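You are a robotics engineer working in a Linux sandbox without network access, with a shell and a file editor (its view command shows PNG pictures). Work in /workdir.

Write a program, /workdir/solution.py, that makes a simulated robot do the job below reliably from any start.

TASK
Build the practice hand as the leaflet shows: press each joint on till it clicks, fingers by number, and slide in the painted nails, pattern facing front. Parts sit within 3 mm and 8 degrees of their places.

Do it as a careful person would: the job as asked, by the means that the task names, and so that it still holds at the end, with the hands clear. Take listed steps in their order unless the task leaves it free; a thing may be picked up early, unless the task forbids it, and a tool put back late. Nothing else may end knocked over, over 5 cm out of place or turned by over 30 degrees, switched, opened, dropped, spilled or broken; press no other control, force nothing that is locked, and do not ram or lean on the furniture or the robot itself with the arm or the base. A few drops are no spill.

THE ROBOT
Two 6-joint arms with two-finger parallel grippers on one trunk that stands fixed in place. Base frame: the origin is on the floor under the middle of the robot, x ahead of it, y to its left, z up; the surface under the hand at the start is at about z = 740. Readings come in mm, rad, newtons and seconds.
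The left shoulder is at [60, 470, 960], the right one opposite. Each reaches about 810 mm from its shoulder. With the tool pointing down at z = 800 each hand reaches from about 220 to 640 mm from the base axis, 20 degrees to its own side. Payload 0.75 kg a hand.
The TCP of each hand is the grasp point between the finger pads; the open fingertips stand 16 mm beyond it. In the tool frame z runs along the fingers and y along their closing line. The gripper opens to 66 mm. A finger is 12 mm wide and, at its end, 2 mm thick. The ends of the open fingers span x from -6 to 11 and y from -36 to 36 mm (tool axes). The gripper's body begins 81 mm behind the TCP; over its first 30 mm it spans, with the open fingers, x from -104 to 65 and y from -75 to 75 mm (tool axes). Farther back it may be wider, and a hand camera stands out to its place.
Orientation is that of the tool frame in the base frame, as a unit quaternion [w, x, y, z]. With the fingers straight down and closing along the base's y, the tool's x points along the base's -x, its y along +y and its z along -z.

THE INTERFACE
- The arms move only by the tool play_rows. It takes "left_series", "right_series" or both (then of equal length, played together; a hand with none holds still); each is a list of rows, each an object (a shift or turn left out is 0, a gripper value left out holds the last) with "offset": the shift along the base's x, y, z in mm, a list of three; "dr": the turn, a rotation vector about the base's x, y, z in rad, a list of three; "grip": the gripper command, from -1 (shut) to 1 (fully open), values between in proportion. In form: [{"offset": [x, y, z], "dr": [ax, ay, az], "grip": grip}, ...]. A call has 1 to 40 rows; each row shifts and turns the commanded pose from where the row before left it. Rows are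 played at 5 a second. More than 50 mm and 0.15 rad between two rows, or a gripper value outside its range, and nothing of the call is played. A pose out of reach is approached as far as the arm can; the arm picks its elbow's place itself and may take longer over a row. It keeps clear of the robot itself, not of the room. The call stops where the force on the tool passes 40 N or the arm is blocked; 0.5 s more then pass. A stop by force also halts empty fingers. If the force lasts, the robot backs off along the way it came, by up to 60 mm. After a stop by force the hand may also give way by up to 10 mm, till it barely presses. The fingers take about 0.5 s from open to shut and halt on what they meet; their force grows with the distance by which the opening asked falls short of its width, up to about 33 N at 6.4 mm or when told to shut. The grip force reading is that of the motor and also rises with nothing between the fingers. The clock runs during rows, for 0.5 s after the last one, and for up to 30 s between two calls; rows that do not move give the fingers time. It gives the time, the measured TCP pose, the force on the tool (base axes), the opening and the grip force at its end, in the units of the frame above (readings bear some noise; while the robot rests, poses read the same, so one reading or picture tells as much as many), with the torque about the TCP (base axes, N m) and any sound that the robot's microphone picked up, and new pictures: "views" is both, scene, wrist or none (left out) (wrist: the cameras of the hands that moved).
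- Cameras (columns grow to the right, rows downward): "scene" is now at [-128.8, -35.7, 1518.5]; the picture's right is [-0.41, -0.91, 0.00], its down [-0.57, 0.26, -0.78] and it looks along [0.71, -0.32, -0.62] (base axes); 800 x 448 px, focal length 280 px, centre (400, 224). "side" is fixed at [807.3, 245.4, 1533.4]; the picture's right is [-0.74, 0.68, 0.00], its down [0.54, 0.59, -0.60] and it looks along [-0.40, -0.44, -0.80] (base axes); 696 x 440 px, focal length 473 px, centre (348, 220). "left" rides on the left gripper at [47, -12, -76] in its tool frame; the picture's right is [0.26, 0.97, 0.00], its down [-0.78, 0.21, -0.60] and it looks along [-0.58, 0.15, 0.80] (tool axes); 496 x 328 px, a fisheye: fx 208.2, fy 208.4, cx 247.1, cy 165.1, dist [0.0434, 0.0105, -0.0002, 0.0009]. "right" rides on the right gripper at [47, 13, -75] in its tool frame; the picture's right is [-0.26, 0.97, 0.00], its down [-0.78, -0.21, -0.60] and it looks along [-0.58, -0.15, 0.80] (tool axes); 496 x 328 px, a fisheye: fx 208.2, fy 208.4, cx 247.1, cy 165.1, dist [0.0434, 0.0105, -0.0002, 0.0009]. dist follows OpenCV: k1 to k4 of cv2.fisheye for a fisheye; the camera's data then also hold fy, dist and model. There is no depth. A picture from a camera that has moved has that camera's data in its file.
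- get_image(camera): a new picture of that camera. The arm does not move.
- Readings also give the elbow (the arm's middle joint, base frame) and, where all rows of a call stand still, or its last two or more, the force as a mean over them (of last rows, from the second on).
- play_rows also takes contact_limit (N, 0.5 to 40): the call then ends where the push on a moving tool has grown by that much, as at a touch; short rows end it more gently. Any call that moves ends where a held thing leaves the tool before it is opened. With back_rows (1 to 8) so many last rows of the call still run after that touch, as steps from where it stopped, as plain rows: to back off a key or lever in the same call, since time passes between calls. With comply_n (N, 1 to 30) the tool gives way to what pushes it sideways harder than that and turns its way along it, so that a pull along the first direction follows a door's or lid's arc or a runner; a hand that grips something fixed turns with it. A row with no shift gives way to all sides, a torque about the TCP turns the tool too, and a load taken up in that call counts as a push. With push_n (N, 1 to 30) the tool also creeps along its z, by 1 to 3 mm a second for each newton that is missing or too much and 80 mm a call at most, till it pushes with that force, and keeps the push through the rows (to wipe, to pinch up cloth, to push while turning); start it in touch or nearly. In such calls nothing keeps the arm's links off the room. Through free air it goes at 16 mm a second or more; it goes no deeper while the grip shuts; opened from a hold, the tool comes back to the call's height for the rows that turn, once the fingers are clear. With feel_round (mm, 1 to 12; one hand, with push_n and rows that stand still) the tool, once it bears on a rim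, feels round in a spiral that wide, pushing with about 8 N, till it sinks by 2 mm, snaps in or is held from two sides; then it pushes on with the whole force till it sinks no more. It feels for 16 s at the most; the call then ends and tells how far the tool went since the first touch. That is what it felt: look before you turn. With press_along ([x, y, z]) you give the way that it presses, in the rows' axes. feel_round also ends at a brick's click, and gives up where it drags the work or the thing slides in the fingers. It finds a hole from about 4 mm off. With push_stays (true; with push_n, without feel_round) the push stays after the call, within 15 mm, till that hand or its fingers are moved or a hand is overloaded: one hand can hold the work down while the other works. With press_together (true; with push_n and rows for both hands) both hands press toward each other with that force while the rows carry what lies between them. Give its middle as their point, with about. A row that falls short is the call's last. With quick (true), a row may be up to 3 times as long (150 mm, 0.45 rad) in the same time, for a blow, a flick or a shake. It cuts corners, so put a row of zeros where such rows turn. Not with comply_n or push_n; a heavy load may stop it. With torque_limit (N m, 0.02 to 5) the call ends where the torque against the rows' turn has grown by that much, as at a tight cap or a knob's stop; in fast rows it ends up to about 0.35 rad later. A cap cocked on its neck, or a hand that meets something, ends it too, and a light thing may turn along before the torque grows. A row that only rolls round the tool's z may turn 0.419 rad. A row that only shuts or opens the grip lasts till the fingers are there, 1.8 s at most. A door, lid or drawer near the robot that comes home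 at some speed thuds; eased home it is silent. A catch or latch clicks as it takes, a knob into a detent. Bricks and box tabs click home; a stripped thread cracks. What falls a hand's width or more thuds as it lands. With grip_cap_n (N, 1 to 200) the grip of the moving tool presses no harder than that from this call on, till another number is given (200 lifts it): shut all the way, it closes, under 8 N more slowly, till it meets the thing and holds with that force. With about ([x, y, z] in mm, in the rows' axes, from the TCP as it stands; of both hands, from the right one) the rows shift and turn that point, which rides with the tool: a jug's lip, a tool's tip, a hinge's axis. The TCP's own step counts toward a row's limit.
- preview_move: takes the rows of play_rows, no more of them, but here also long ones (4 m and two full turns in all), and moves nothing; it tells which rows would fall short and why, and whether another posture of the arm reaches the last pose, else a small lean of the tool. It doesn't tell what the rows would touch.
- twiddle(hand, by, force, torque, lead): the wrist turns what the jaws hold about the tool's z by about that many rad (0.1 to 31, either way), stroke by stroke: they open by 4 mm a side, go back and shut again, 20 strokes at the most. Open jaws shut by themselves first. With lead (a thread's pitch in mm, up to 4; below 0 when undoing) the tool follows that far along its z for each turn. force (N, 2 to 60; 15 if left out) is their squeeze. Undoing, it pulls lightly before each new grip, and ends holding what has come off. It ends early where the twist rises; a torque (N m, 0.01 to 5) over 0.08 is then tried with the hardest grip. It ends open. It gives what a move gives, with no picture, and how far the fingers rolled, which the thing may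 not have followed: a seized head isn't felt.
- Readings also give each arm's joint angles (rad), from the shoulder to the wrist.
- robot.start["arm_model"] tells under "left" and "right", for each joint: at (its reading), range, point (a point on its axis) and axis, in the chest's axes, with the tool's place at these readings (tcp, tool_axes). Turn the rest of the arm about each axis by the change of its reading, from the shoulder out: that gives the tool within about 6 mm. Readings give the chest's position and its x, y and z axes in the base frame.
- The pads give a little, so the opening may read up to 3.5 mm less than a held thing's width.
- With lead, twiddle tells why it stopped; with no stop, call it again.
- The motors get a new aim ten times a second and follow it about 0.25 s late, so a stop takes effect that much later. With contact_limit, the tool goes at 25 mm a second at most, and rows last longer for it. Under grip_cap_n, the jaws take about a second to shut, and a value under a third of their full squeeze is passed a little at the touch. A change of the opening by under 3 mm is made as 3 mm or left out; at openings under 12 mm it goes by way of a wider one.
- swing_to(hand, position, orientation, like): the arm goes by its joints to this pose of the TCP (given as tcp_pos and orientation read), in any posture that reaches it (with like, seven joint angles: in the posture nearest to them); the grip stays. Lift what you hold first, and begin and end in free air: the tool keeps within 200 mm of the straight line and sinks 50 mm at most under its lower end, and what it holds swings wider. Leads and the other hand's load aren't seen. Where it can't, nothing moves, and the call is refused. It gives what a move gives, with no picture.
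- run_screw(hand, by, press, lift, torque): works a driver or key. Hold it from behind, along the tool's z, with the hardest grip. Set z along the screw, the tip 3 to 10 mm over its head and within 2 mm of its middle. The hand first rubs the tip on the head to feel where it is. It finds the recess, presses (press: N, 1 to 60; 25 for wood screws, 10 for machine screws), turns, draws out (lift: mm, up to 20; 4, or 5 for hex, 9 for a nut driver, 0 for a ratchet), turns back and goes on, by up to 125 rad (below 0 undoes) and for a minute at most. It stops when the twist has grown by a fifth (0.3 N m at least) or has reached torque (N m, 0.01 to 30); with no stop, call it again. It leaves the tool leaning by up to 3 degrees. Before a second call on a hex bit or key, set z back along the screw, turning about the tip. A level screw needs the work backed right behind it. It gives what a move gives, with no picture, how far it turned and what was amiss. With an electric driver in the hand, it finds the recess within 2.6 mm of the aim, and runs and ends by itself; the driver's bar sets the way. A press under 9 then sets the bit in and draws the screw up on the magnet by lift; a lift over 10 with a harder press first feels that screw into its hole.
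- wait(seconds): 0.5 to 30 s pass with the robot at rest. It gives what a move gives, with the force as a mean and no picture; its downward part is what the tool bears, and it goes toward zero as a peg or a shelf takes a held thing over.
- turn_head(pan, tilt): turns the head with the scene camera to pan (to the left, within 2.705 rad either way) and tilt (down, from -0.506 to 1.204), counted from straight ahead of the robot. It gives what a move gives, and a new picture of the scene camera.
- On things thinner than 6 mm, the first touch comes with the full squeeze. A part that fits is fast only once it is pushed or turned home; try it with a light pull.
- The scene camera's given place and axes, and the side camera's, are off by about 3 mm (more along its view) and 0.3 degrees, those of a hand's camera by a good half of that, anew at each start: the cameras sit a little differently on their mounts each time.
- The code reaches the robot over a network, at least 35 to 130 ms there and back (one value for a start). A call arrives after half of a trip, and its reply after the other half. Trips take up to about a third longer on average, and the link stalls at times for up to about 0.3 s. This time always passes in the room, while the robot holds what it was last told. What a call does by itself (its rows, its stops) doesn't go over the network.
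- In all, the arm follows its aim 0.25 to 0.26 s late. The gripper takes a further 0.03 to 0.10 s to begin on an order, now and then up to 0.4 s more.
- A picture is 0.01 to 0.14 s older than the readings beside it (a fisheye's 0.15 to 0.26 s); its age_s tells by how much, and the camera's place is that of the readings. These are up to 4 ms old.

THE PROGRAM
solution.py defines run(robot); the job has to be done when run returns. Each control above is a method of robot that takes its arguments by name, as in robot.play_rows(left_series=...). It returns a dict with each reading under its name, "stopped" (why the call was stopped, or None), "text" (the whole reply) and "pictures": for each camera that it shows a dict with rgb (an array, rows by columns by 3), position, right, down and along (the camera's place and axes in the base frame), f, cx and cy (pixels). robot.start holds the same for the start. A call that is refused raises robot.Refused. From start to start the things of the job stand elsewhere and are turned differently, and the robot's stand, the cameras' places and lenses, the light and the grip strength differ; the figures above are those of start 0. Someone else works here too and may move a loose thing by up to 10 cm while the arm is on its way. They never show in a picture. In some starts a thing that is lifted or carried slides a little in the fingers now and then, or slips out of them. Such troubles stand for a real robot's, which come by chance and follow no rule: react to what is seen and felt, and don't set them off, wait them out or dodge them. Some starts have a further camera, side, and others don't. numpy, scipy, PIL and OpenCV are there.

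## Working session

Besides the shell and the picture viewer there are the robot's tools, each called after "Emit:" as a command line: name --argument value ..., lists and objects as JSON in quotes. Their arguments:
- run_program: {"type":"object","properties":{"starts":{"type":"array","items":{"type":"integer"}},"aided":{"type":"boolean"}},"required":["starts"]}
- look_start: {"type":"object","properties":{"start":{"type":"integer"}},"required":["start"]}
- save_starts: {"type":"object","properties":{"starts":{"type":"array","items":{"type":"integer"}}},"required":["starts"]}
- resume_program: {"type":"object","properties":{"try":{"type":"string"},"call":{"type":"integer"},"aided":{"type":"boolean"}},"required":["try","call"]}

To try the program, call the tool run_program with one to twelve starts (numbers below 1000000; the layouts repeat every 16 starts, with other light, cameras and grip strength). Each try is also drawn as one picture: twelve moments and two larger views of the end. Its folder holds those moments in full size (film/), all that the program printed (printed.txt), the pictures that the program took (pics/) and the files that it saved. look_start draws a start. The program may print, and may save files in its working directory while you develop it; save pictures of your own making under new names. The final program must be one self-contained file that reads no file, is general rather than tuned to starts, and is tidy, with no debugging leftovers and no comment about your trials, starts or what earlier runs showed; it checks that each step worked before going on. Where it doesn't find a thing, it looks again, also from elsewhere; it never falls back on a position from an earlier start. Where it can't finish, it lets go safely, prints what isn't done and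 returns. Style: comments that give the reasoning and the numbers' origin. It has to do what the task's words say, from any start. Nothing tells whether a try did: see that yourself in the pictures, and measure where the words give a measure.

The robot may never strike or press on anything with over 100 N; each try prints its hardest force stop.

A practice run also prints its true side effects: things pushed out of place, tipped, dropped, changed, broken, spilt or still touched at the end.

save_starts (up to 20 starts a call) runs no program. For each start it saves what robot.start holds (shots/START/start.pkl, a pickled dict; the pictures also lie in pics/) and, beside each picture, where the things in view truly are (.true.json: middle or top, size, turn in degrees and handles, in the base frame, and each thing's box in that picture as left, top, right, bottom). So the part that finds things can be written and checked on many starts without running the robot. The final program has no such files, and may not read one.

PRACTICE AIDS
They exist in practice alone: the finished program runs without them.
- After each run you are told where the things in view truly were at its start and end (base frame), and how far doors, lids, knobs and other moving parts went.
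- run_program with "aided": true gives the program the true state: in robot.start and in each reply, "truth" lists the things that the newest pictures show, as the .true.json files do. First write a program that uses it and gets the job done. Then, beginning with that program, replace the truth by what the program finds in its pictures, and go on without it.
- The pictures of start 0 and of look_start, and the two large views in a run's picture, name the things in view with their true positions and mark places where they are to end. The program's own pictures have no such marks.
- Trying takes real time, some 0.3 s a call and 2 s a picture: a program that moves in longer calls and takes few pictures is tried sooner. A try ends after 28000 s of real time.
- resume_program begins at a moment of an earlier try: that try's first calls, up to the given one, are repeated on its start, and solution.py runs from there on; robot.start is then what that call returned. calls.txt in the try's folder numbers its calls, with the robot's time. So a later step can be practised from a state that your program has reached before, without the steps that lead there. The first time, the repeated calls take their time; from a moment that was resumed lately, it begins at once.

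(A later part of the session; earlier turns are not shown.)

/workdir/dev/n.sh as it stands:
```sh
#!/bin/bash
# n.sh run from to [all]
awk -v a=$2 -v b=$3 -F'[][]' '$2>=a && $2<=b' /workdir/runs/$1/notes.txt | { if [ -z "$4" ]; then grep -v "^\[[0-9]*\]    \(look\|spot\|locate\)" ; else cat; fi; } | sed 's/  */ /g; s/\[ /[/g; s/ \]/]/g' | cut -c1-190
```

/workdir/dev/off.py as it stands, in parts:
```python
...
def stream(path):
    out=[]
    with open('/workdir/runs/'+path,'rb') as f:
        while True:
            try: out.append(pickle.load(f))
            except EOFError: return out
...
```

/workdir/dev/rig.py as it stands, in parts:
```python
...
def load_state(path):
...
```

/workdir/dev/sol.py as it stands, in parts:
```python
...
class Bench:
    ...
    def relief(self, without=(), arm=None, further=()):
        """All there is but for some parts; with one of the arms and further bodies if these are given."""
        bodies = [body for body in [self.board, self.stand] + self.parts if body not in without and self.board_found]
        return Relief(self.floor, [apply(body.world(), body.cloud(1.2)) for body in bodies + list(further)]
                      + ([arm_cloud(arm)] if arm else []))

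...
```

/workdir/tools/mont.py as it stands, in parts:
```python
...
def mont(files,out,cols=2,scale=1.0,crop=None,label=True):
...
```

```bash
cd /workdir; cat src/j_hands.py
```

```text
# ---------------------------------------------------------------- taking and putting down

LOOKING_HEIGHT = 35.
# Places on the bare table between the robot and the board where a part may be put down, best first.
SPOTS = [(x, y) for y in (-60, -160, 40, -260, 140, -360) for x in (390, 345)]


class Joint:
    """A part's place in the hand: its seat on an earlier part, and how high over it it starts to slide on."""

    def __init__(self, kind, number, onto, seat, entry, final=True):
        self.kind, self.number, self.onto, self.seat, self.entry = kind, number, onto, seat, entry
        self.final = final    # rather than a place to stand a nail in meanwhile
        self.name = kind + (' %d' % number if number else '')
        self.snaps = kind not in ('cuff', 'nail')
        self.part = None    # once it is on
        self.misses = 0     # how often a part hasn't gone on though it looked in line

    def base(self):
        return self.onto.part if isinstance(self.onto, Joint) else self.onto

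    def world(self):
        return (self.base() or self.onto).world() @ self.seat

    def takes(self, part):
        return part.kind == self.kind and part.number in (0, self.number)


class Hands(Scout):
    """What the hands do with one part."""

    def holder(self, part):
        return next((arm for arm in self.arms if part.parent is arm.tool), None)

    def look_for(self, part, arm, earlier=()):
        """Makes sure that nothing near the hand has been moved; fits the part, if one is given, to the picture."""
        view, count = self.look(arm), len(self.parts)
        sight = self.sight(view, arm.casts)
        self.check_loose(sight)
        if part in self.parts and not self.locate_resting(view, part, earlier):
            self.lose(part)
        if len(self.parts) < count:
            raise Trouble('the %s is not where it was' % self.missing[-1].name)
        return sight

    def pick(self, part, plan):
        sights = []
        for _ in range(4):
            cost, arm, grasp = plan.first_grasp()
            if not np.isfinite(cost):
                raise Trouble('no grasp reaches the %s' % part.name)
            planned = part.world() @ grasp['pose'][0]
            note(part.name, part.middle(), arm.hand, cost, describe(planned), grasp['pose'][0][:3, 3], 'makeshift' * int(grasp['makeshift'][0] > 0))    # DEV
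            part.shunned.append(grasp['pose'][0])    # should it fail, the next try is another
            self.travel(arm, planned, LOOKING_HEIGHT)
            if arm.at((0, 0, 0))[Z] > planned[Z, 3] + LOOKING_HEIGHT + 25:
                self.look_for(None, arm)
                arm.glide(shift(z=LOOKING_HEIGHT + 10) @ planned, opening=grasp['opening'][0])
            sights.append(self.look_for(part, arm, sights))
            goal = part.world() @ grasp['pose'][0]
            before, now = (holding_cost(arm, pose[None] @ inv(grasp['pose']), grasp, plan.relief)[0, 0] for pose in (planned, goal))
            if now < before + 2.5 and norm(step_between(planned, goal)[3:]) < 0.5:
                break
            note('replan', before, now, step_between(planned, goal))    # DEV
            part.shunned.pop()
        else:
            raise Trouble('the %s looks different from every side' % part.name)
        short = 3.5 * UP * grasp['pinch']    # the ground is found by touch
        if now < 1:
            arm.glide(shift(z=14) @ goal, opening=grasp['opening'][0])
            arm.lower((0, 0, 0), goal[:3, 3] + short, 1.5, (0.45, 0.6, 1))
        else:    # little room: the jaws come down in small steps
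            arm.glide(shift(z=LOOKING_HEIGHT - 5) @ goal, opening=grasp['opening'][0])
            self.look_for(part, arm, sights)
            goal = part.world() @ grasp['pose'][0]
            arm.lower((0, 0, 0), goal[:3, 3] + short, 1.5)
        if grasp['pinch']:
            arm.touch_down((PAD_MIDDLE, 0, 16))
        arm.grip(0, 5 if grasp['pinch'] else FULL_SQUEEZE)    # squeezed hard by its edges, a nail springs out
        note('gripped', arm.width, step_between(goal, arm.tool.pose), arm.force)    # DEV
        if not grips(arm, part, grasp):
            arm.grip(grasp['opening'][0])
            if part.kind != 'nail' or part.lying():
                self.lose(part)
            raise Trouble('the jaws missed the %s' % part.name)
        part.attach(arm.tool)
        part.grasp, part.troubles = grasp, 0
        # The jaws bring the part to their middle and set it square to their pads.
        off = untwist(part.pose @ grasp['pose'][0]) * [1, 0, 1, 0, 1, 0]
        part.pose = part.home = twist(off) @ inv(grasp['pose'][0])
        arm.glide(shift(z=22) @ arm.tool.pose)
        self.locate_load([self.look(arm)], part, True)
        note('in hand', untwist(part.pose @ part.grasp['pose'][0]))    # DEV
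        part.revise_grasp()

    def put_down(self, part, arm, place):
        self.travel(arm, place @ inv(part.pose), 20)
        self.locate_load([self.look(arm)], part)
        goal = place @ inv(part.pose)
        arm.glide(shift(z=12) @ goal)
        arm.lower((0, 0, 0), goal[:3, 3] - UP, 5, (0.6, 1))
        note('put', step_between(place, part.world()), arm.force, 'at', apply(place, (0, 0, part.trunk / 2)), describe(goal), 'lying' * int(abs(place[2, 2]) < .7))    # DEV
        self.release(part, arm, place)

    def let_go(self, part, arm):
        """Lays a part on the bare table as it comes, the jaws pointing down; it has to be found anew."""
        tools = shift(*np.transpose(SPOTS), TABLE) @ leaning(0, 0)
        tools = tools[(self.relief([part]).gaps(tools, -UP[None], [50])[0] > 0) & (spare(arm.joints_for(tools)) > 0)]
        if not len(tools):
            raise Trouble('there is no place for the %s' % part.name)
        reach = max(16, apply(part.pose, part.cloud(4))[:, Z].max())
        self.put_down(part, arm, shift(z=reach + 3) @ tools[0] @ part.pose)
        self.lose(part)

    def release(self, part, arm, pose, onto=None):
        part.parent, part.pose, part.home, part.shunned = onto, pose, pose if onto else None, []
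        arm.grip(arm.width + JAW_ROOM + 3)
        arm.glide(shift(z=25) @ arm.tool.pose)

    def confirm(self, joint, views):
        """Whether a part is still on its joint. A nail that has left it or ridden up has to be put in anew."""
        part = joint.part
        if part.kind != 'nail':
            return self.locate(views, part, lambda pose: PLAY)
        seen = self.locate(views, part, lambda pose: spread((0.7, 0.7, 4), (3, 3, 2)))
        off = untwist(inv(joint.seat) @ part.pose)
        note('confirm', part.name, seen, off)    # DEV
        if not seen or norm(off[:3]) > 2.6 or norm(off[3:]) > rad(7):
            joint.part = part.home = None
            part.attach(None) if seen else self.lose(part)
        return joint.part is not None


# ---------------------------------------------------------------- fitting a part

PUSHES = (6, 12, 18, 24, 29, 33, 37, 41, 48)    # N; the robot itself stops where its reading passes 40 N
# The tips look alike, but each has its catch at the height of its own finger: a shorter finger holds
# it up early, and on a longer one it never clicks. On its own, a push of 4 N stops it this high over its seat.
TIP_CATCH = 6.
PLAY = spread(0.3, (1, 1, 3.5))    # of a part on its peg
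# What is tried after each miss, by the x, y (mm) and turn (degrees) that are hardest to see. A peg
# draws a part in from 2 mm and 5 degrees off.
ROUND_TRIES = ((0, 0, 0), (0, 0, 0), (0, 0, 8), (0, 0, -8), (0, 0, 15), (0, 0, -15))
FLAT_TRIES = ((0, 0, 0), (0, 0, 0), (1.3, 0, 0), (-1.3, 0, 0), (0, 1.2, 0), (0, -1.2, 0))


class Fitting:
    """Puts the part that an arm holds onto its joint, while the other hand watches."""

    def __init__(self, hands, part, arm, joint):
        self.hands, self.part, self.arm, self.joint = hands, part, arm, joint
        # The height over the seat down to which nothing can touch.
        self.free = joint.entry
        if part.kind == 'tip':
            self.free = max(self.free, max(FINGER_LENGTH.values()) - FINGER_LENGTH[joint.number] + TIP_CATCH + 2)

    def clicked(self):
        return any(arm.clicked for arm in self.hands.arms)

    def foot(self):
        """The part's foot in the axes of the tool."""
        return self.part.pose[:3, 3]

    def place(self):
        """The part's foot in the axes of its seat."""
        return apply(inv(self.joint.world()), self.arm.at(self.foot()))

    def over(self, height):
        """The part's pose so high over its seat; a nail keeps in front of its bed till it has passed the tip's crown."""
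        tries = ROUND_TRIES if self.part.round else FLAT_TRIES
        x, y, spin = tries[self.joint.misses % len(tries)]
        y -= 1.5 * (self.part.kind == 'nail' and height > self.joint.entry + 4)
        return self.joint.world() @ shift(x, y, height) @ turn(Z, rad(spin))

    def miss(self, height):
        return step_between(self.part.world(), self.over(height))

    def pads(self):
        """The point of the part's axis that lies between the pads, in the axes of the tool."""
        return apply(self.part.pose, (0, 0, apply(inv(self.part.pose), (PAD_MIDDLE, 0, 8))[Z]))

    def look(self, doubt=False):
        """Fits the held part and all that is built to the pictures of both hands."""
        hands, part, arm, watcher = self.hands, self.part, self.arm, self.hands.other(self.arm)
        views = [hands.look(watcher, 2), hands.view(arm)]
        free = {arm.tool: spread(1, 0.3), watcher.tool: spread(0.7, 0.25), hands.stand: hands.stand_may_slide(0.5),
                **dict.fromkeys(hands.assembly()[1:], PLAY)}
        before = arm.tool.pose    # DEV
        Fit(views, hands.landmarks(), free, (6, 4, 3))
        if not hands.locate_load(views, part, doubt):
            raise Trouble('the %s is not in the jaws as it was' % part.name)
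        fit = Fit(views, hands.landmarks() + [part], {**free, part: part.in_jaws(part.pose)}, (3, 2))
        arm.believe()
        part.revise_grasp()
        hands.seen(arm, views, fit, before)    # DEV

    def hover(self, doubt):
        """Holds the part upright and turned the right way, well clear of the joint."""
        height = self.free + 16
        for attempt in range(4):
            if attempt or not doubt:
                self.arm.glide(self.over(height) @ inv(self.part.pose))
            self.look(doubt and not attempt)
            miss = self.miss(height)
            note('miss', miss)    # DEV
            if norm(miss[:3]) > 15 or norm(miss[3:]) > rad(25):
                raise Trouble('the %s lies askew in the jaws' % self.part.name)
            if norm(miss[:3]) < 6 and norm(miss[3:]) < rad(2 + attempt / 2):
                break

    def sink(self, height, step):
        """Lets the part down the joint's axis, mending its sideways miss; tells if it got so low.

        It gives up once the aim has gained 9 mm on the tool, which is a push of 4 to 5 N.
        """
        owed = 0
        while self.place()[Z] > height + 1 and owed < 9 and not self.clicked():
            was = self.place()[Z]
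            if not owed and was > self.joint.entry:
                self.arm.brace()
            down = np.clip(was - height, 2, step)
            self.arm.nudge(self.over(was - down)[:3, 3] - self.arm.at(self.foot()), self.foot())
            owed = max(0, owed + down - (was - self.place()[Z]))
            note('to', was - down, self.place(), self.arm.force, 'owed', owed)    # DEV
        return owed < 9

    def engage(self):
        """Brings the part down till it has begun to slide on; tells if it did, rather than being another finger's tip."""
        part, arm, entry = self.part, self.arm, self.joint.entry
        self.hands.travel(arm, self.over(self.free + 16) @ inv(part.pose))
        self.hands.look(arm, 2)
        arm.glide(self.over(self.free + 16) @ inv(part.pose))
        self.hands.watch(arm, self.over(entry + 6)[:3, 3])
        for attempt in range(5):
            self.hover(not attempt)
            arm.lower(self.foot(), self.over(self.free + 5.5)[:3, 3], 1.2)
            arm.brace()
            if self.sink(entry + 5.5, 3):
                self.look()
                miss = self.miss(entry + 5.5)
                note('check', miss)    # DEV
                if norm(miss[:2]) > 3.5 or norm(miss[3:]) > rad(4.5):
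                    continue
                # The chamfers draw it in from 2 mm off; the rest is mended on the way.
                if self.sink(entry + 1.5, 2) and self.sink(entry - 2.5, 2):
                    return True
            if self.clicked():
                return True
            self.look()
            aside, height = norm(self.place()[:2]), self.place()[Z]
            note('held up', self.place(), self.miss(height))    # DEV
            if height < entry - 1.5:
                return True
            arm.ease(self.pads())
            if part.kind == 'tip' and (height > entry + 3 or attempt and height > entry + 0.7 and aside < 1.5):
                length = FINGER_LENGTH[self.joint.number] + height - TIP_CATCH
                part.made_for = min(FINGER_LENGTH, key=lambda n: abs(FINGER_LENGTH[n] - length))
                break
            self.joint.misses += 1
        arm.glide(shift(z=15) @ arm.tool.pose)
        if part.kind != 'tip':
            raise Trouble('the %s does not line up' % part.name)
        return False

    def push(self, forces):
        """Pushes harder and harder till the part clicks or, if it has no catch, is down; then once more to seat it."""
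        arm, snaps = self.arm, self.joint.snaps
        # The push has to point into the stand's foot, or the stand tips over its rim.
        middle = self.hands.stand.world()[:3, 3]
        outward = (arm.at(self.pads()) - middle) * [1, 1, 0]
        way = unit(middle + outward * min(1, 28 / (norm(outward) + 1e-9)) - arm.at(self.pads())) if snaps else -UP
        start = arm.at(self.foot())
        try:
            for force in forces:
                strayed = (arm.at(self.foot()) - start) * [1, 1, 0]
                if self.clicked() or not snaps and self.place()[Z] < 2 or norm(strayed) > 8:
                    break
                arm.bear(self.pads(), force * way - snaps * strayed)    # 1 N a mm against tipping and sliding
                note('bear', force, self.place(), arm.force, self.miss(0)[3:] * 57.3)    # DEV
            for _ in range(3):
                was = self.place()[Z]
                if was > 1 or not snaps:
                    arm.bear(self.pads(), (14 if snaps else 3) * way)
                    note('seat', self.place(), arm.force)    # DEV
                if was - self.place()[Z] < 1:
                    break
            arm.ease(self.pads())
        except Stopped:
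            pass    # at its force limit the robot backs off by itself

    def press(self):
        """Slides the part the rest of the way and presses it home; tells if it is on."""
        snaps, nail = self.joint.snaps, self.part.kind == 'nail'
        for attempt in range(2 if snaps else 4):
            if attempt:    # once more, set straight
                self.look()
                note('again', self.miss(0))    # DEV
                self.arm.glide(self.over(max(self.place()[Z], 1) + 1) @ inv(self.part.pose))
                self.arm.brace()
            self.sink(0, 4 if nail else 7)
            # One swift push gets a little further before the robot stops it.
            self.push(((12, 24, 52) if attempt else PUSHES) if snaps else (3, 5, 7) if nail else (3, 6, 9))
            if self.clicked() if snaps else self.place()[Z] < 2.5:
                return True
        self.joint.misses = max(self.joint.misses + 1, 2)
        return False

    def carry_out(self):
        """Tells if the part is on, rather than being another finger's tip."""
        part, joint = self.part, self.joint
        for arm in self.hands.arms:
            arm.clicked = False
        part.grasp['pressing'] += 2    # should this fail time and again, another grasp comes out cheaper
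        if not self.engage():
            part.refused.append(joint.number)
            joint.misses = 0
            note('REFUSED', part.made_for)    # DEV
            return False
        if not self.press():
            raise Trouble('the %s did not go home' % part.name)
        note('on', joint.name, untwist(inv(joint.world()) @ part.world()), 'click' * self.clicked(), 'meanwhile' * (not joint.final))    # DEV
        if joint.final:
            joint.part = part
            self.hands.release(part, self.arm, joint.seat, joint.base())
        else:
            self.hands.release(part, self.arm, joint.world())
        view = self.hands.look(self.hands.other(self.arm), 3)
        if joint.final and part.kind == 'nail':    # it has no catch, and the jaws may have lifted it
            if not self.hands.confirm(joint, [view, self.hands.look(self.arm)]):
                raise Trouble('the %s has not stayed in' % part.name)
        return True
```

```bash
cd /workdir; cat src/k_job.py
```

```text
# ---------------------------------------------------------------- the job

class Job(Hands):
    def __init__(self, robot):
        super().__init__(robot)
        # The leaflet's steps in their order. Seats and entries are measured on the parts.
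        cuff = Joint('cuff', 0, self.stand, shift(z=18), 42)
        palm = Joint('palm', 0, self.stand, shift(z=40), 20)
        fingers = {n: Joint('finger', n, palm, shift(*PALM_SEAT[n]), PEG_HEIGHT) for n in COLOUR}
        # The tips go on from the lowest to the highest, so that none is in the jaws' way.
        rising = sorted(COLOUR, key=lambda n: PALM_SEAT[n][Z] + FINGER_LENGTH[n])
        tips = {n: Joint('tip', n, fingers[n], shift(z=FINGER_LENGTH[n]), PEG_HEIGHT) for n in rising}
        # Only the right hand reaches the rack, and the farther pockets are at the end of its reach.
        # So a nail may change hands in a nearer one, and the nearest is filled last.
        nails = [Joint('nail', n, tips[n], POCKET, 10) for n in (1, 2, 4, 3, 5)]
        self.joints = [cuff, palm, *fingers.values(), *tips.values(), *nails]
        self.undone = []
        self.stations = [Joint('nail', n, tips[n], POCKET, 10, False) for n in COLOUR] + [
            Joint('nail', 0, self.board, shift(*slot) @ turn(Z, half), 10, False) for slot in RACK_SLOTS for half in (0, np.pi)]

    def plan(self, part, joint, due=True):
        relief = self.relief([part])
        spots = shift(*np.transpose(SPOTS), TABLE)
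        spots = spots[relief.gaps(spots, UP[None], [40])[0] > 0][:6]
        ways = part.rests()[1:] if part.kind == 'nail' else part.rests()[:3 if part.round else 1]
        rests = np.reshape([spot @ turn(Z, yaw) @ way for spot in spots for yaw in rad(AROUND) for way in ways], (-1, 4, 4))
        rests = rests[relief.gaps(rests, part.cloud(8), [15])[0] > -2]
        if part.kind == 'nail':    # it is only laid down if it has been lying
            fallen = part.grasp['pinch'][0] if self.holder(part) else part.lying()
            taken = [joint.world()] + [other.world() for other in self.parts if other.kind == 'nail' and other is not part]
            rests = np.array([station.world() for station in self.stations if station.base() and all(
                norm((station.world() - pose)[:3, 3]) > 12 for pose in taken)] + list(rests if fallen else ()))
        return Plan(self.arms, part, joint.world(), rests, relief, due)

    def joint_for(self, part):
        """Where a part belongs; for a tip that hasn't been felt yet, the last finger."""
        joints = [joint for joint in self.joints if joint.takes(part) and not joint.part]
        return next((joint for joint in joints if joint.number == part.made_for), joints[-1])

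    def likeliest(self, joint):
        """The loose part for a joint; the tips' holders are in the order of the fingers."""
        def doubts(part):
            off = norm((apply(self.board.pose, HOLDERS[5:]) - part.middle())[:, :2], axis=1)
            number = part.made_for or (off.argmin() + 1) * (off.min() < 4)
            return (part.refused.count(joint.number), number not in (0, joint.number), number != joint.number,
                    off[joint.number - 1])

        return min(filter(joint.takes, self.loose()), key=doubts, default=None)

    def carry(self, part, joint, due=True):
        """Takes a part to its joint, by way of the table if it needs another grasp; unless it is due, only so far."""
        for _ in range(5):
            plan = self.plan(part, joint, due)
            if not self.holder(part):
                self.pick(part, plan)
            arm = self.holder(part)
            place = plan.destination(arm, part.grasp)
            if place is None:
                self.let_go(part, arm)
                raise Trouble('the %s was in the jaws the wrong way' % part.name)
            if place is plan.seat:
                if Fitting(self, part, arm, joint).carry_out():
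                    return
                return self.carry(part, self.joint_for(part), False)
            if part.kind == 'nail' and place[Z, Z] > 0.7:
                Fitting(self, part, arm, min(self.stations, key=lambda station: norm(station.world() - place))).carry_out()
            else:
                self.put_down(part, arm, place)
            if not due:
                return

    def free(self, part):
        """Moves aside the neighbour that keeps the jaws from a part, if there is one."""
        cost = tightness(self.arms, part, self.relief([part]))
        for other in sorted(self.loose(), key=lambda other: norm(other.middle() - part.middle())):
            if cost > 4 and other is not part and other.kind != 'nail' and norm(other.middle() - part.middle()) < 130:
                eased = tightness(self.arms, part, self.relief([part, other]))
                if eased + tightness(self.arms, other, self.relief([other])) < cost - 2:
                    note('blocker', other.name, cost, eased)    # DEV
                    return self.carry(other, self.joint_for(other), False)

    def fetch_early(self):
        """Puts in front the parts that the hand would have grown over by the time they are due."""
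        for part in self.loose():
            if part.round and norm((part.middle() - self.stand.world()[:3, 3])[:2]) < 170 and not part.fetched:
                earlier = self.joints[:self.joints.index(self.joint_for(part))]
                built = [Frame(joint.world(), None, shapes_of(joint.kind, joint.number)) for joint in earlier]
                gone = [other for other in self.loose() if any(joint.takes(other) for joint in earlier)]
                later = tightness(self.arms, part, self.relief([part] + gone, further=built))
                if later > 2.5 and tightness(self.arms, part, self.relief([part] + gone)) < later - 1:
                    note('early', part.name, later)    # DEV
                    self.free(part)
                    self.carry(part, self.joint_for(part), False)
                    part.fetched = True

    def advance(self, joint):
        """One try at putting on the next part."""
        held = [part for part in self.parts if self.holder(part)]
        for part in held:
            due = joint.takes(part) and part.made_for in (0, joint.number)
            self.carry(part, joint if due else self.joint_for(part), due)
        if held:
            return
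        if any(part.last_seen is not None for part in self.missing) or not any(map(joint.takes, self.loose())):
            self.search()
        if joint.kind in ('cuff', 'finger'):
            self.fetch_early()
        part = self.likeliest(joint)
        if not part:
            raise Trouble('the %s was not found' % joint.name)
        self.free(part)
        self.carry(part, joint)

    def recover(self):
        """After trouble, whatever has left the jaws is missing; a grasp that keeps giving trouble is given up."""
        for arm in self.arms:
            part = self.held(arm)
            arm.grip(0) if part else arm.play(STILL)
            if part:
                part.troubles += 1
                if not grips(arm, part, part.grasp):
                    self.lose(part)
                elif part.troubles > 4:
                    self.let_go(part, arm)

    def attempt(self, step, *arguments):
        """Takes a step; tells if it went without trouble."""
        try:
            step(*arguments)
            return True
        except (Trouble, self.robot.Refused) as trouble:
            print('Trouble:', trouble)
            note('TROUBLE', str(trouble))    # DEV
            return False

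    def build(self):
        """Puts on what isn't on yet. A nail that can't be put in doesn't hold up the others."""
        for joint in self.joints:
            for _ in range(12):
                if joint.part:
                    break
                self.checkpoint(joint)    # DEV
                if not self.attempt(self.advance, joint):
                    self.attempt(self.recover)
            if not joint.part and joint.kind != 'nail':
                raise Trouble('the %s could not be put on' % joint.name)

    def inspect(self):
        """Looks the hand over from the front with both cameras; returns the joints that aren't as they should be."""
        point = apply(self.stand.world(), (-15, 0, 170))
        sights = [self.sight_of(arm, point, -35, 45, 0, 190) for arm in self.arms]
        sights = [sight for sight in sights if sight]
        for sight in sights:
            sight.bodies = sight.fixtures + self.parts
        return [joint for joint in self.joints if not joint.part or not self.confirm(joint, sights)]

    def work(self):
        self.survey()
        for _ in range(3):
            self.build()
            self.undone = self.inspect()
            if all(joint.part for joint in self.joints):
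                break

    def finish(self):
        """Lets go of whatever is still held, and takes the hands out of the way."""
        for arm in self.arms:
            if self.held(arm):
                self.attempt(self.let_go, self.held(arm), arm)
        for arm in self.arms:
            any(self.attempt(self.park, arm) for _ in range(3))
        undone = [joint.name for joint in self.joints if not joint.part or joint in self.undone]
        print('Not done: ' + ', '.join(undone) if undone else 'The hand is built.')


def run(robot):
    job = Job(robot)
    job.attempt(job.work)
    job.finish()
```

```bash
cd /workdir; dev/n.sh 050_start21 0 900 | grep -v "^\[[0-9]*\] \(to\|bear\|seat\|miss\|check\|watch\|gripped\) " | cut -c1-170 | head -150
```

```text
[36] found cuff [474.5 80.4 758.8]
[36] found palm [585.9 125.9 790.3]
[36] found tip [569.7 -200.3 756.8] lying
[36] found tip [631.3 -220.8 757.] lying
[36] found tip [550.6 -339.2 757.4] lying
[36] found tip [510.2 -375.5 749.5] lying
[36] found tip [536. -236. 765.9]
[36] found finger 2 [472.7 -156. 769.7]
[36] found finger 1 [402.3 -306.1 749.6] lying
[36] found finger 3 [472.7 -316.1 774.4]
[36] found finger 4 [472.7 -196. 771.8]
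[36] found finger 5 [472.7 -236.1 765.4]
[36] ===== cuff t=54
[36] cuff [474.5 80.4 758.8] left 3.6 az-60 t15 [-1.3 0. 21.6]
[45] in hand [-0.2 -0.3 -0.5 -0.2 0.3 0.7]
[50] put [0.2 -0.9 -0.3 -0.4 -0. -0.1] [-3.9 5.9 1.2] at [390. 40. 750.8] az15 t15
[52] cuff [390. 40. 750.8] right 1.1 az14 t37 [2. -0. 21.5]
[63] in hand [0.4 0.6 -0.2 0.4 0.7 -0.9]
[95] on cuff [0.8 0.2 1.7 1.8 0. -0.8]
[98] ===== palm t=223
[98] palm [585.9 125.9 790.3] left 3.2 az-89 t45 [-0.4 0. 73.3]
[109] in hand [-2.4 -1.1 -1.4 -0.3 -0.6 0.9]
[114] put [0.6 -1.3 -1.4 -0.5 -1.1 0.2] [0.7 -0.4 0.1] at [390. -60. 782.6] az-90 t44
[116] palm [390. -60. 782.6] right 0.6 az89 t45 [0.4 -0. 73.3]
[126] in hand [-0.8 0.2 0.1 0.3 0.6 -0.]
[156] TEXT ['heard: snap'] None
[157] on palm [0. -0.4 0.1 0.3 0.3 -1.2] click
[160] ===== finger 1 t=337
[160] finger 1 [402.3 -306.1 749.6] right 5.3 az-51 t3 [0. 11. 17.5]
[170] in hand [0.7 0.1 0.2 1.2 -1.8 1.4]
[175] put [0.6 0.6 -0.6 0.6 -0.2 -0.2] [2.4 2.9 7.3] at [345. -60. 748.9] az-152 t3 lying
[177] finger 1 [345. -60. 748.9] left 2.8 az-105 t45 [0. 10.3 25.3]
[187] in hand [1.8 0. -0.7 0. 0. -0.]
[192] put [0.6 -1.9 -0.4 -0.5 -0.2 1.2] [2.7 -0.8 4.2] at [390. 40. 753.9] az-122 t46H
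[194] finger 1 [390. 40. 753.9] left 0.3 az-15 t45 [-1. -0.3 20.]
[203] in hand [0.2 -0.2 -0.2 -1.5 1.1 -0.4]
[232] TEXT ['heard: snap'] None
[233] on finger 1 [0.2 0.1 0.7 -0.3 0.2 -1.2] click
[236] ===== finger 2 t=493
[236] finger 2 [472.7 -156. 769.7] right 1.5 az0 t52 [-0. -1.8 27.8]
[248] in hand [0.5 0.5 -1.4 -0.7 -1.8 -2.6]
[254] TROUBLE the finger 2 is not in the jaws as it was
[256] ===== finger 2 t=533
[284] TEXT ['heard: snap'] None
[285] on finger 2 [-0.8 -0.3 0.9 0.3 0.8 0.1] click
[288] ===== finger 3 t=586
[288] finger 3 [472.7 -316.1 774.4] right 0.3 az74 t45 [1. -0.3 20.]
[298] in hand [-0.5 0.3 0.4 0.8 -1.6 -0.9]
[324] TEXT ['heard: snap'] None
[325] on finger 3 [-0.1 -0.1 0.8 0.4 0. -0.7] click
[328] ===== finger 4 t=660
[328] finger 4 [472.7 -196. 771.8] right 0.7 az89 t45 [1.1 -0. 20.]
[338] in hand [-0.3 0.6 -0.3 0.5 25.8 -1.7]
[344] TROUBLE the finger 4 lies askew in the jaws
[346] ===== finger 4 t=698
[352] put [1.5 0.3 0.7 -0.4 0.2 -0.6] [-1.6 -4.8 3.1] at [390. -60. 763.8] az0 t34
[354] finger 4 [390. -60. 763.8] right 0.1 az-15 t37 [0.2 -0.1 20.1]
[363] in hand [-0.1 -0.2 -1.6 -0.9 -0.2 -0.2]
[387] TEXT ['heard: snap'] None
[388] on finger 4 [-0.7 0.2 0.4 0.3 0.2 -0.7] click
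[391] ===== finger 5 t=788
[391] finger 5 [472.7 -236.1 765.4] right 0.1 az74 t37 [0.2 -0.1 20.1]
[401] in hand [-0.9 0.1 0.9 -0.4 0.1 -1.3]
[410] TROUBLE the finger 5 is not in the jaws as it was
[412] ===== finger 5 t=830
[418] put [0.8 1. 2.4 0. -0.4 -0.] [-0.2 2.5 6.5] at [390. -60. 757.3] az-11 t29
[420] finger 5 [390. -60. 757.3] right 0.1 az-15 t37 [0.2 -0.1 20.1]
[429] in hand [-1.9 0.6 -1.7 1.4 2.8 -2.5]
[459] TEXT ['stopped in row 3 (right hand): the force on the tool passed its limit at 40 N (the readings are from after the stop); the commanded pose is now the measured 
[461] again [-0.5 -0.3 -0.5 0.6 -1.9 0.7]
[470] TEXT ['heard: snap', 'stopped in row 6 (right hand): the force on the tool passed its limit at 42 N (the readings are from after the stop); the commanded pose is no
[470] on finger 5 [-0.1 0.2 0.4 -0.2 1. -0.6] click
[473] ===== tip 1 t=940
[473] tip [569.7 -200.3 756.8] right 5.8 az42 t30H [0. 7.8 22.5]
[483] in hand [-0.6 -0.1 -0.1 -3.4 0.3 -2.8]
[488] put [0.3 0.2 0.6 -0.2 0.3 -0.4] [-3.2 -4.3 4.] at [345. 40. 757.6] az102 t59
[490] tip [345. 40. 757.6] left 2.3 az-150 t37 [-0.2 -0.1 20.1]
[500] in hand [0.3 0.1 0.7 0.4 1.7 0.3]
[520] held up [0.2 0.2 22.8] [-0.2 0.2 0. 2.1 1.2 1.]
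[522] REFUSED 2.0
[528] put [0.6 -0.7 0.4 -0.5 -0.1 1.1] [-0.3 -0.9 3.3] at [390. -60. 757.6] az-89 t38
[530] ===== tip 1 t=1056
[530] tip [631.3 -220.8 757.] right 11.1 az-10 t20 [2.8 13.4 17.7] makeshift
[533] replan 3.4 6.6 [-0.6 1.1 0.1 -0.2 1.4 -0.5]
[533] tip [630.4 -219.7 757.2] right 11.6 az38 t16Hs [-2. 11.9 20.3] makeshift
[535] replan 3.7 inf [-0.4 -1.7 -1. 1. -5. 1.6]
[535] tip [631.1 -221.1 756.5] right 11.0 az-9 t20 [3.6 13.2 17.3] makeshift
[547] in hand [1. 0.4 -0.9 0. 2.4 -0.4]
[552] put [0.9 1.5 0.9 0.8 -0.7 -0.4] [1.7 1.3 5.1] at [345. 40. 748.8] az116 t20 lying
[554] tip [345. 40. 748.8] left 3.6 az-150 t38H [0. 6.5 23.5]
[564] in hand [-0.4 0.5 -0. 2.8 0.1 2.2]
[569] put [0. -0.1 -0.7 0.5 0.4 -0.6] [-3.9 3.2 3.4] at [390. 40. 757.6] az-87 t51
[571] tip [390. 40. 757.6] left 1.0 az0 t45 [-1.1 0. 20.]
[580] in hand [0. -0.1 -2.8 -1.2 -1.1 -1.4]
[614] held up [0.5 0.3 7.6] [-0.3 0.5 0. 2.8 -0.3 3.5]
[651] TEXT ['stopped in row 3 (left hand): the force on the tool passed its limit at 40 N (the readings are from after the stop); the commanded pose is now the measured o
[652] stand? [38. 15. 13. 10. 3. 2. 1. 3.] [41. 17. 149. 56. 23. 38. 44. 50.]
[653] again [2.8 -5.8 -2.7 -20.6 3.1 -1.4]
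[658] TEXT ['heard: snap'] None
[659] on tip 1 [-4.5 6.7 0.7 -0.7 -0.2 0.4] click
[662] ===== tip 5 t=1333
[662] tip [550.6 -339.2 757.4] right 5.3 az163 t3H [0. 11. 17.5]
[672] in hand [1.3 -0.5 0.7 -5.1 -1.6 -0.5]
[677] put [1.5 0.9 2.5 0.1 -0.3 -0.] [-4.9 -6.1 5.9] at [390. -160. 748.8] az-130 t1 lying
[679] tip [390. -160. 748.8] right 2.8 az90 t45 [0. 10.3 19.3]
[688] in hand [0.6 0.1 0.6 0.2 -1.1 0.7]
[693] put [3. -0.3 1.9 0.4 -0.3 -0.8] [0.8 -1.2 6.5] at [390. -160. 757.6] az73 t46H
[695] tip [390. -160. 757.6] right 0.3 az-15 t45 [1.1 -0. 20.]
[704] in hand [0.8 0.2 -0.6 -0.7 -2.3 -0.6]
[738] TEXT ['heard: snap'] None
[739] on tip 5 [-0.3 -0.1 0.6 0.4 0.1 0.1] click
[742] ===== tip 2 t=1496
[742] tip [390. -60. 757.6] right 1.6 az75 t52 [1.8 -0. 19.8]
[752] in hand [-0.2 0.2 -1.6 0.3 -1.8 -0.1]
[761] TROUBLE the tip is not in the jaws as it was
[763] ===== tip 2 t=1539
[770] TROUBLE the tip is not in the jaws as it was
[772] ===== tip 2 t=1558
[778] put [-0.4 0.5 1.2 0.1 0.2 0.4] [-4.2 -3.3 4.2] at [390. -60. 757.6] az90 t48
[780] tip [390. -60. 757.6] right 1.6 az89 t52 [1.8 -0. 19.8]
[789] in hand [1.2 0.4 -1.9 0.4 -2.5 -0.8]
[795] TROUBLE the tip is not in the jaws as it was
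[797] ===== tip 2 t=1610
[826] TEXT ['heard: snap'] None
[827] on tip 2 [-0.6 0.3 0.1 1. 1.2 -3.6] click
[830] ===== tip 4 t=1667
[830] tip [510.2 -375.5 749.5] right 3.3 az55 t50 [0. 10.3 19.3]
[834] TEXT ['stopped in row 7 (right hand): the force on the tool passed its limit at 41 N (the readings are from after the stop); the commanded pose is now the measured 
[834] TROUBLE the right hand was stopped: stopped in row 7 (right hand): the force on the tool passed its limit at 41 N (the readings are from after the stop); the comman
[836] ===== tip 4 t=1685
[836] tip [508.6 -378.3 749.2] right 3.3 az53 t43H [0. 6.5 23.5]
[839] TEXT ['stopped in row 10 (right hand): the held thing left the tool; the commanded pose is now the measured one'] stopped in row 10 (right hand): the held
[839] TROUBLE the right hand was stopped: stopped in row 10 (right hand): the held thing left the tool; the commanded pose is now the measured one
[841] ===== tip 4 t=1701
[841] tip [508.1 -373.1 752.7] right 4.8 az42 t47 [0. 9.4 20.7]
[843] replan 0.1 inf [-2.5 11.4 3.7 -6.3 9.6 -16.3]
[843] tip [504.3 -362.9 756.2] right 5.6 az30 t21H [0. 6.5 23.5]
[845] gone tip [504.3 -362.9 756.2]
[845] TROUBLE the tip is not where it was
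[847] ===== tip 4 t=1723
[855] found tip [434. -346.5 747.] lying
[855] tip [434. -346.5 747.] right 6.6 az-71 t0 [-7.4 10.6 24.4] makeshift
[857] replan 0.0 3.0 [-0.2 0.9 -1.3 -4.2 -2.1 -0.3]
[857] tip [434.2 -346.5 746.1] right 6.6 az-85 t0 [-6.6 10.9 23.8] makeshift
[859] replan 0.0 inf [1.3 5.4 1.5 -25.7 12.1 -0.1]
[859] tip [433. -346.5 748.6] right 6.4 az-9 t10 [0. 13.5 27.8] makeshift
[861] replan 0.1 inf [0.2 4.6 -3.4 -20.9 -1.8 -0.7]
[861] tip [433.6 -346.9 747.] right 6.6 az-83 t0 [3.6 12.3 24.3] makeshift
[870] in hand [2. 0.9 5. -0.2 -2.2 1.7]
[875] put [-1.3 -0.7 -2.1 0.6 -0.6 -0.] [1.3 1.9 3.] at [390. -60. 748.8] az136 t7H lying
```

```bash
cd /workdir; cat dev/tr.py dev/off.py dev/fin.py; ls runs/050_start21 | grep -v "^s0\|^s1"; cat runs/050_start21/printed.txt | head -40
```

```text
"""true state per call: tr.py run a b name[,name] [hand]"""
from off import *
run,a,b,names=sys.argv[1],int(sys.argv[2]),int(sys.argv[3]),sys.argv[4].split(',');last=None
for n,k,kw,r in stream(run+'/calls.pkl'):
    h=next((h for h in SIDE if h+'_series' in kw),None)
    if a<=n<=b and h and r.get('truth') and h==(sys.argv[5:] or [h])[0]:
        p=np.array(r[h+'_tcp_pos']);out=[]
        for name in names:
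            T=[t for t in r['truth'] if t['name'].endswith(name)]
            if T: t=min(T,key=lambda t:norm(t['centre']-p));out.append('%s %d,%d,%d y%d t%d'%(name,*t['centre'],t['yaw'],t['tilt']))
        if out!=last: print(n,h[0],'%.1f,%.1f,%.1f'%tuple(p),'w%.1f'%r[h+'_gripper_width'],' | '.join(out))
        last=out
"""offline access to a run's traces"""
from rig import *
class N: n=0
import collections;CASTS=collections.defaultdict(list)
R[0]=N;sol.note=lambda *a:print(*[fmt(t) for t in a]);Search.told=lambda s,spot,J:print('   spot',spot,', '.join('%s %d %.2f'%(p.name,m,sh) for m,sh,M,p in J[:3]))
def stream(path):
    out=[]
    with open('/workdir/runs/'+path,'rb') as f:
        while True:
            try: out.append(pickle.load(f))
            except EOFError: return out
def body(name,M):
    if name[:3]=='jaw': b=Frame(M,None,jaw_shapes(int(name[3:])))
    elif name in('board','stand'): b=Frame(M,None,{'board':board_shapes,'stand':stand_shapes}[name]())
    else:
        k=name.split();b=Part(k[0],int(k[1]) if k[1:] else 0);b.pose=M
    b.name=name;return b
def views(run,entry):
    B=[body(n,M) for n,M,f in entry[2][0][2]];fitted=[b for b,(n,M,f) in zip(B,entry[2][0][2]) if f]
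    V=[]
    for file,cam,_ in entry[2]:
        v=View(pic_file('/workdir/runs/%s/%s'%(run,picname(run,file))),Frame(cam),B);v.file=file;V.append(v)
    return V,fitted
@functools.lru_cache(None)
def picmap(run):
    C=[n for n,k,kw,r in stream(run+'/calls.pkl') if kw.get('views') or k in('turn_head','get_image')]
    F=sorted((f for f in os.listdir('/workdir/runs/%s/pics'%run) if f.endswith('.png') and f[:4]!='000_'),key=lambda f:int(f.split('_')[0]))
    return dict(zip(C[::-1],F[::-1])) if len(C)<=len(F) else dict(zip(C,F))
def picname(run,file): return 'pics/'+picmap(run)[int(file.split('/')[1].split('_')[0])]
def sights(run,a,b):
    S=[]
    for e in stream(run+'/trace.pkl'):
        if a<=e[0]<=b and e[1]=='look' and len(e[2])==1:
            (v,),_=views(run,e);S.append(Sight(v,v.bodies[:2],v.bodies[-4:],CASTS[v.file[-6:]]));S[-1].file=v.file
    return S
def show(run,calls,out='/workdir/v/a.png',tag=None,scale=2,cols=2,zoom=None,name=None):
    I=[]
    for e in stream(run+'/trace.pkl'):
        if e[0] in calls and tag in(None,e[1]):
            V,F=views(run,e)
            for v in V:
                if zoom:
                    near=lambda b:norm(b.pose[:3,3]-v.bodies[-4+2*('left' in V[-1].file)*0].pose[:3,3]);C=[b for b in v.bodies if b.name==name] or F[-1:];b=max(C,key=lambda b:b.pose[2,3]);u=v.pixels(apply(b.pose,[(0,0,8)]))[0];im=draw(v,F,scale,(u[0]-zoom,u[1]-zoom,u[0]+zoom,u[1]+zoom),2.)
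                else: im=draw(v,F,scale)
                cv2.putText(im,'%d %s'%(e[0],e[1]),(2,12),0,.45,(0,255,255),1);I.append(im)
    mont(I,out,cols)
if __name__=='__main__':
    import argparse
    p=argparse.ArgumentParser();p.add_argument('run');p.add_argument('calls',type=int,nargs='+');p.add_argument('-t');p.add_argument('-n');p.add_argument('-s',type=float,default=1.5);p.add_argument('-c',type=int,default=2);p.add_argument('-z',type=int)
    a=p.parse_args();show(a.run,a.calls,tag=a.t,scale=a.s,cols=a.c,zoom=a.z,name=a.n)
"""last true poses of the kit in the stand's axes: fin.py run [call]"""
from off import *
def final(run,upto=1e9):
    last=[]
    for n,k,kw,r in stream(run+'/calls.pkl'):
        if n>upto: break
        for t in r.get('truth') or []:
            last=[u for u in last if not(u['name']==t['name'] and u['size']==t['size'] and (norm(np.subtract(u['centre'],t['centre']))<12 or t['name'].split()[-1] not in('fingertip','nail')))]+[dict(t,n=n)]
    return last
if __name__=='__main__':
    L=final(sys.argv[1],*map(int,sys.argv[2:]))
    for t in sorted(L,key=lambda t:(t['name'],-t['centre'][1])):
        if t['n']>max(u['n'] for u in L)-30: print(t['name'],t['centre'],t['yaw'],t['tilt'],t['n'])
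calls.pkl
calls.txt
film
film.png
notes.txt
pics
printed.txt
solution.py
trace.pkl
Trouble: the finger 2 is not in the jaws as it was
Trouble: the finger 4 lies askew in the jaws
Trouble: the finger 5 is not in the jaws as it was
Trouble: the tip is not in the jaws as it was
Trouble: the tip is not in the jaws as it was
Trouble: the tip is not in the jaws as it was
Trouble: the right hand was stopped: stopped in row 7 (right hand): the force on the tool passed its limit at 41 N (the readings are from after the stop); the commanded pose is now the measured one
Trouble: the right hand was stopped: stopped in row 10 (right hand): the held thing left the tool; the commanded pose is now the measured one
Trouble: the tip is not where it was
Trouble: dropped on purpose
Trouble: the jaws missed the nail 1
Trouble: the nail 1 was not found
Trouble: the nail 1 was not found
Trouble: the nail 1 was not found
Trouble: the nail 1 was not found
stopped early
calls 1533 real 3191 s cpu 175
```

```bash
cd /workdir; dev/n.sh 050_start21 828 846 all | cut -c1-220; python - <<'E'
import sys; sys.path.insert(0,'dev')
from off import *
for n,k,kw,r in stream('050_start21/calls.pkl'):
    if 829<=n<=842:
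        T=r.get('truth') or []
        print(n,np.round(r['right_tcp_pos']),np.round(r['right_wrist_force']),len(kw.get('right_series',[])),r['right_gripper_width'],[(t['name'][-6:],t['centre'],t['yaw']) for t in T if 'bin' in t['name'] or 'board' in t['name']])
    if n==830 or n==832: print([(t['name'],t['centre'],t['size'],t['yaw']) for t in T if not any(s in t['name'] for s in ('finger','nail','thumb'))])
E
cd dev; python off.py 050_start21 832 833 838 843 -t look -s 1.3
```

```text
[830] look l palm 47/62 tip 14/32 tip 36/49 tip 32/48 finger2 30/49 finger1 19/30 finger3 29/52 finger4 24/41 finger5 23/38 [-0. -0.1 -0.2 0.2 0. -0.] stand [-9.1 3.8 -3.]
[830] ===== tip 4 t=1667
[830] tip [510.2 -375.5 749.5] right 3.3 az55 t50 [0. 10.3 19.3]
[833] look r board 175/228 stand 9/9 [-0.1 0.3 0.5 -0.1 -0.1 0.1] stand [-9.1 3.9 -3.]
[833] locate tip 37/37 [1. 0.1 3.2 0.5 -2.1 0.3] [36, -2, 17, 8, 4, 5, 12, 26, 25, 17, -2, -5]
[834] TEXT ['stopped in row 7 (right hand): the force on the tool passed its limit at 41 N (the readings are from after the stop); the commanded pose is now the measured one'] stopped in row
[834] TROUBLE the right hand was stopped: stopped in row 7 (right hand): the force on the tool passed its limit at 41 N (the readings are from after the stop); the commanded pose is now the 
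[836] ===== tip 4 t=1685
[836] tip [508.6 -378.3 749.2] right 3.3 az53 t43H [0. 6.5 23.5]
[838] look r board 157/169 stand 4/7 [0.2 0.6 -0.1 0.1 0.1 0.1] stand [-9.1 3.9 -3.]
[838] locate tip 37/52 [0.6 -0.2 -3.2 -10.3 -14.5 -3.9] [17, -10, -57, -61, -52, -18, -11, 9, -2, -22, -13, -34]
[839] TEXT ['stopped in row 10 (right hand): the held thing left the tool; the commanded pose is now the measured one'] stopped in row 10 (right hand): the held
[839] TROUBLE the right hand was stopped: stopped in row 10 (right hand): the held thing left the tool; the commanded pose is now the measured one
[841] ===== tip 4 t=1701
[841] tip [508.1 -373.1 752.7] right 4.8 az42 t47 [0. 9.4 20.7]
[843] look r board 156/228 stand 26/27 [-0.2 0.6 -0.2 0. -0.3 0.1] stand [-9.1 4.1 -3.]
[843] locate tip 29/48 [-5.5 -0.2 -1.9 -10. -17.1 -2.7] [-24, -52, -56, -64, -50, -50, -54, -21, -36, -40, -41, -58, 3]
[843] replan 0.1 inf [-2.5 11.4 3.7 -6.3 9.6 -16.3]
[843] tip [504.3 -362.9 756.2] right 5.6 az30 t21H [0. 6.5 23.5]
[845] look r board 45/142 [-1.3 -2. -0.8 -0.2 0.1 0.5] stand [-9.1 4.1 -3.]
[845] gone tip [504.3 -362.9 756.2]
[845] TROUBLE the tip is not where it was
829 [549.   1. 951.] [ 1.  1. -4.] 7 28.7 []
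830 [549.   1. 952.] [ 1.  1. -2.] 0 28.7 []
[('wrist cuff', [548.0, -41.0, 777.0], [57.0, 42.0, 22.0], -94.0), ('practice palm', [550.0, -25.0, 835.0], [135.0, 37.0, 94.0], -94.0)]
831 [550.   1. 954.] [ 1.  0. -2.] 0 28.7 []
832 [ 509. -367.  811.] [-5.  0. 18.] 19 65.5 []
[('wrist cuff', [548.0, -41.0, 777.0], [57.0, 42.0, 22.0], -94.0), ('practice palm', [550.0, -25.0, 835.0], [135.0, 37.0, 94.0], -94.0)]
833 [ 509. -367.  811.] [-5.  0. 18.] 1 65.5 []
834 [ 522. -369.  811.] [3. 0. 0.] 9 27.3 []
835 [ 522. -369.  811.] [ 3.  1. -1.] 3 27.3 []
836 [ 522. -369.  811.] [ 4.  1. -0.] 0 27.3 []
837 [ 497. -376.  785.] [0. 0. 2.] 32 66.1 []
838 [ 497. -376.  785.] [-1. -0.  1.] 1 66.1 []
839 [ 506. -370.  782.] [-1. -1.  1.] 15 25.9 []
840 [ 506. -370.  782.] [-0.  1.  0.] 3 25.9 []
841 [ 506. -370.  782.] [-1.  0.  0.] 0 25.9 []
842 [ 513. -366.  812.] [-8. -2. 21.] 32 65.5 []
```

View /workdir/v/a.png

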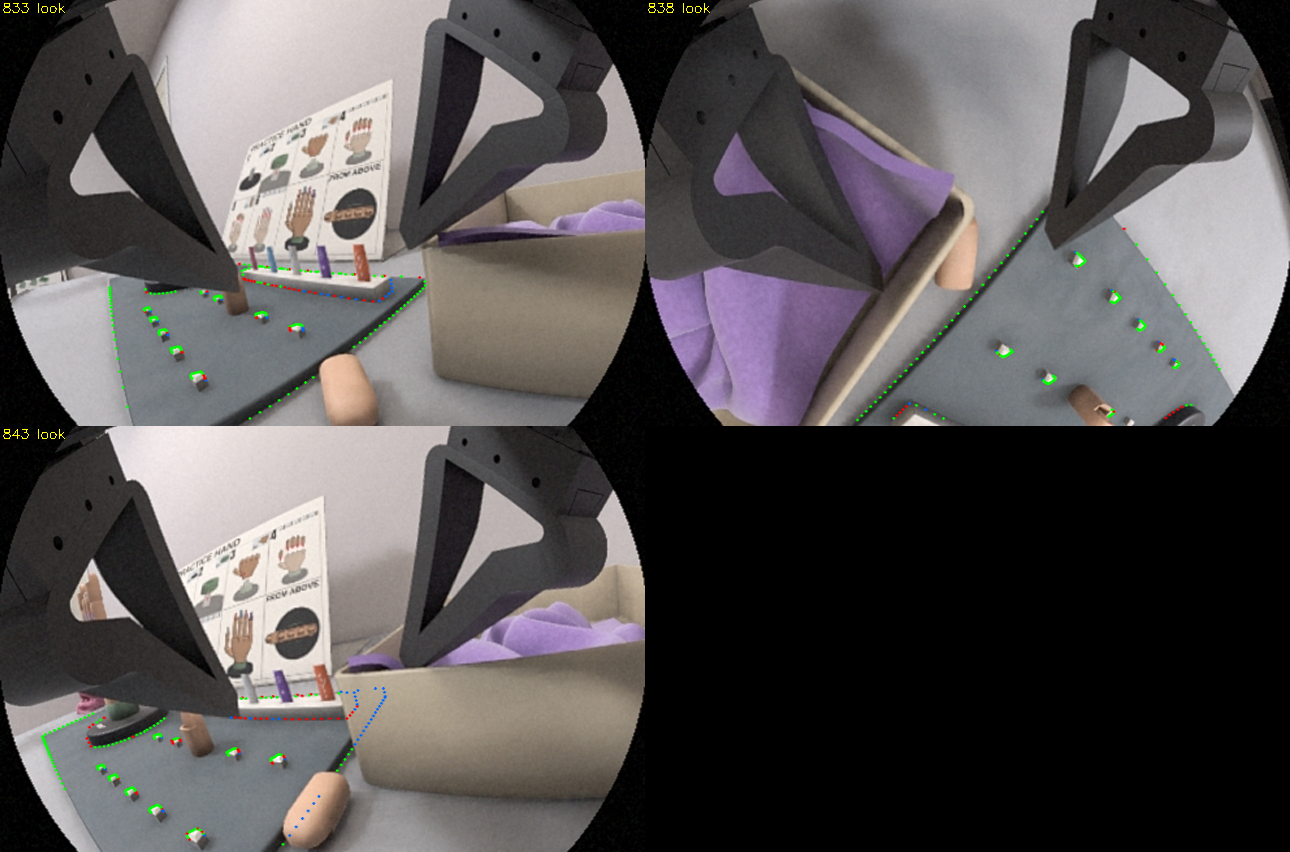

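```bash
cd /workdir; cat > dev/t70.py <<'E'
from off import *
I=[]
for run in sys.argv[1:]:
    f=sorted(x for x in os.listdir('/workdir/runs/'+run) if x.startswith('s0') and x.endswith('pkl'))[0]
    s=load_state(run+'/'+f)
    r=s.relief().tops[0]
    im=cv2.applyColorMap(np.uint8(np.clip((r-740)*2,0,255)),cv2.COLORMAP_JET)[::-1,::-1,::-1].copy()
    im=cv2.resize(im,None,fx=.7,fy=.7)
    cv2.putText(im,run,(2,12),0,.45,(255,255,255),1);I.append(im)
mont(I,'/workdir/v/a.png',2)
E
cd dev; python t70.py 050_start21 050_start22 045_start23 045_start24; ls ../shots | head -30; ls ../runs/050_start21/film; ls ../runs/050_start21/pics | head -50
```

```text
0
1
10
11
12
13
14
15
2
3
4
5
6
7
8
9
00_0s.png
01_50s.png
02_160s.png
03_254s.png
04_393s.png
05_746s.png
06_922s.png
07_1273s.png
08_1566s.png
09_1928s.png
10_2628s.png
11_2885s.png
000_left.json
000_left.png
000_right.json
000_right.png
000_scene.json
000_scene.png
000_side.json
000_side.png
004_scene.json
004_scene.png
006_right.json
006_right.png
009_right.json
009_right.png
011_right.json
011_right.png
014_right.json
014_right.png
017_right.json
017_right.png
020_right.json
020_right.png
022_right.json
022_right.png
025_right.json
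025_right.png
028_right.json
028_right.png
032_left.json
032_left.png
034_left.json
034_left.png
037_left.json
037_left.png
040_left.json
040_left.png
042_left.json
042_left.png
046_left.json
046_left.png
049_left.json
049_left.png
052_left.json
052_left.png
060_left.json
060_left.png
063_left.json
063_left.png
074_right.json
074_right.png
```

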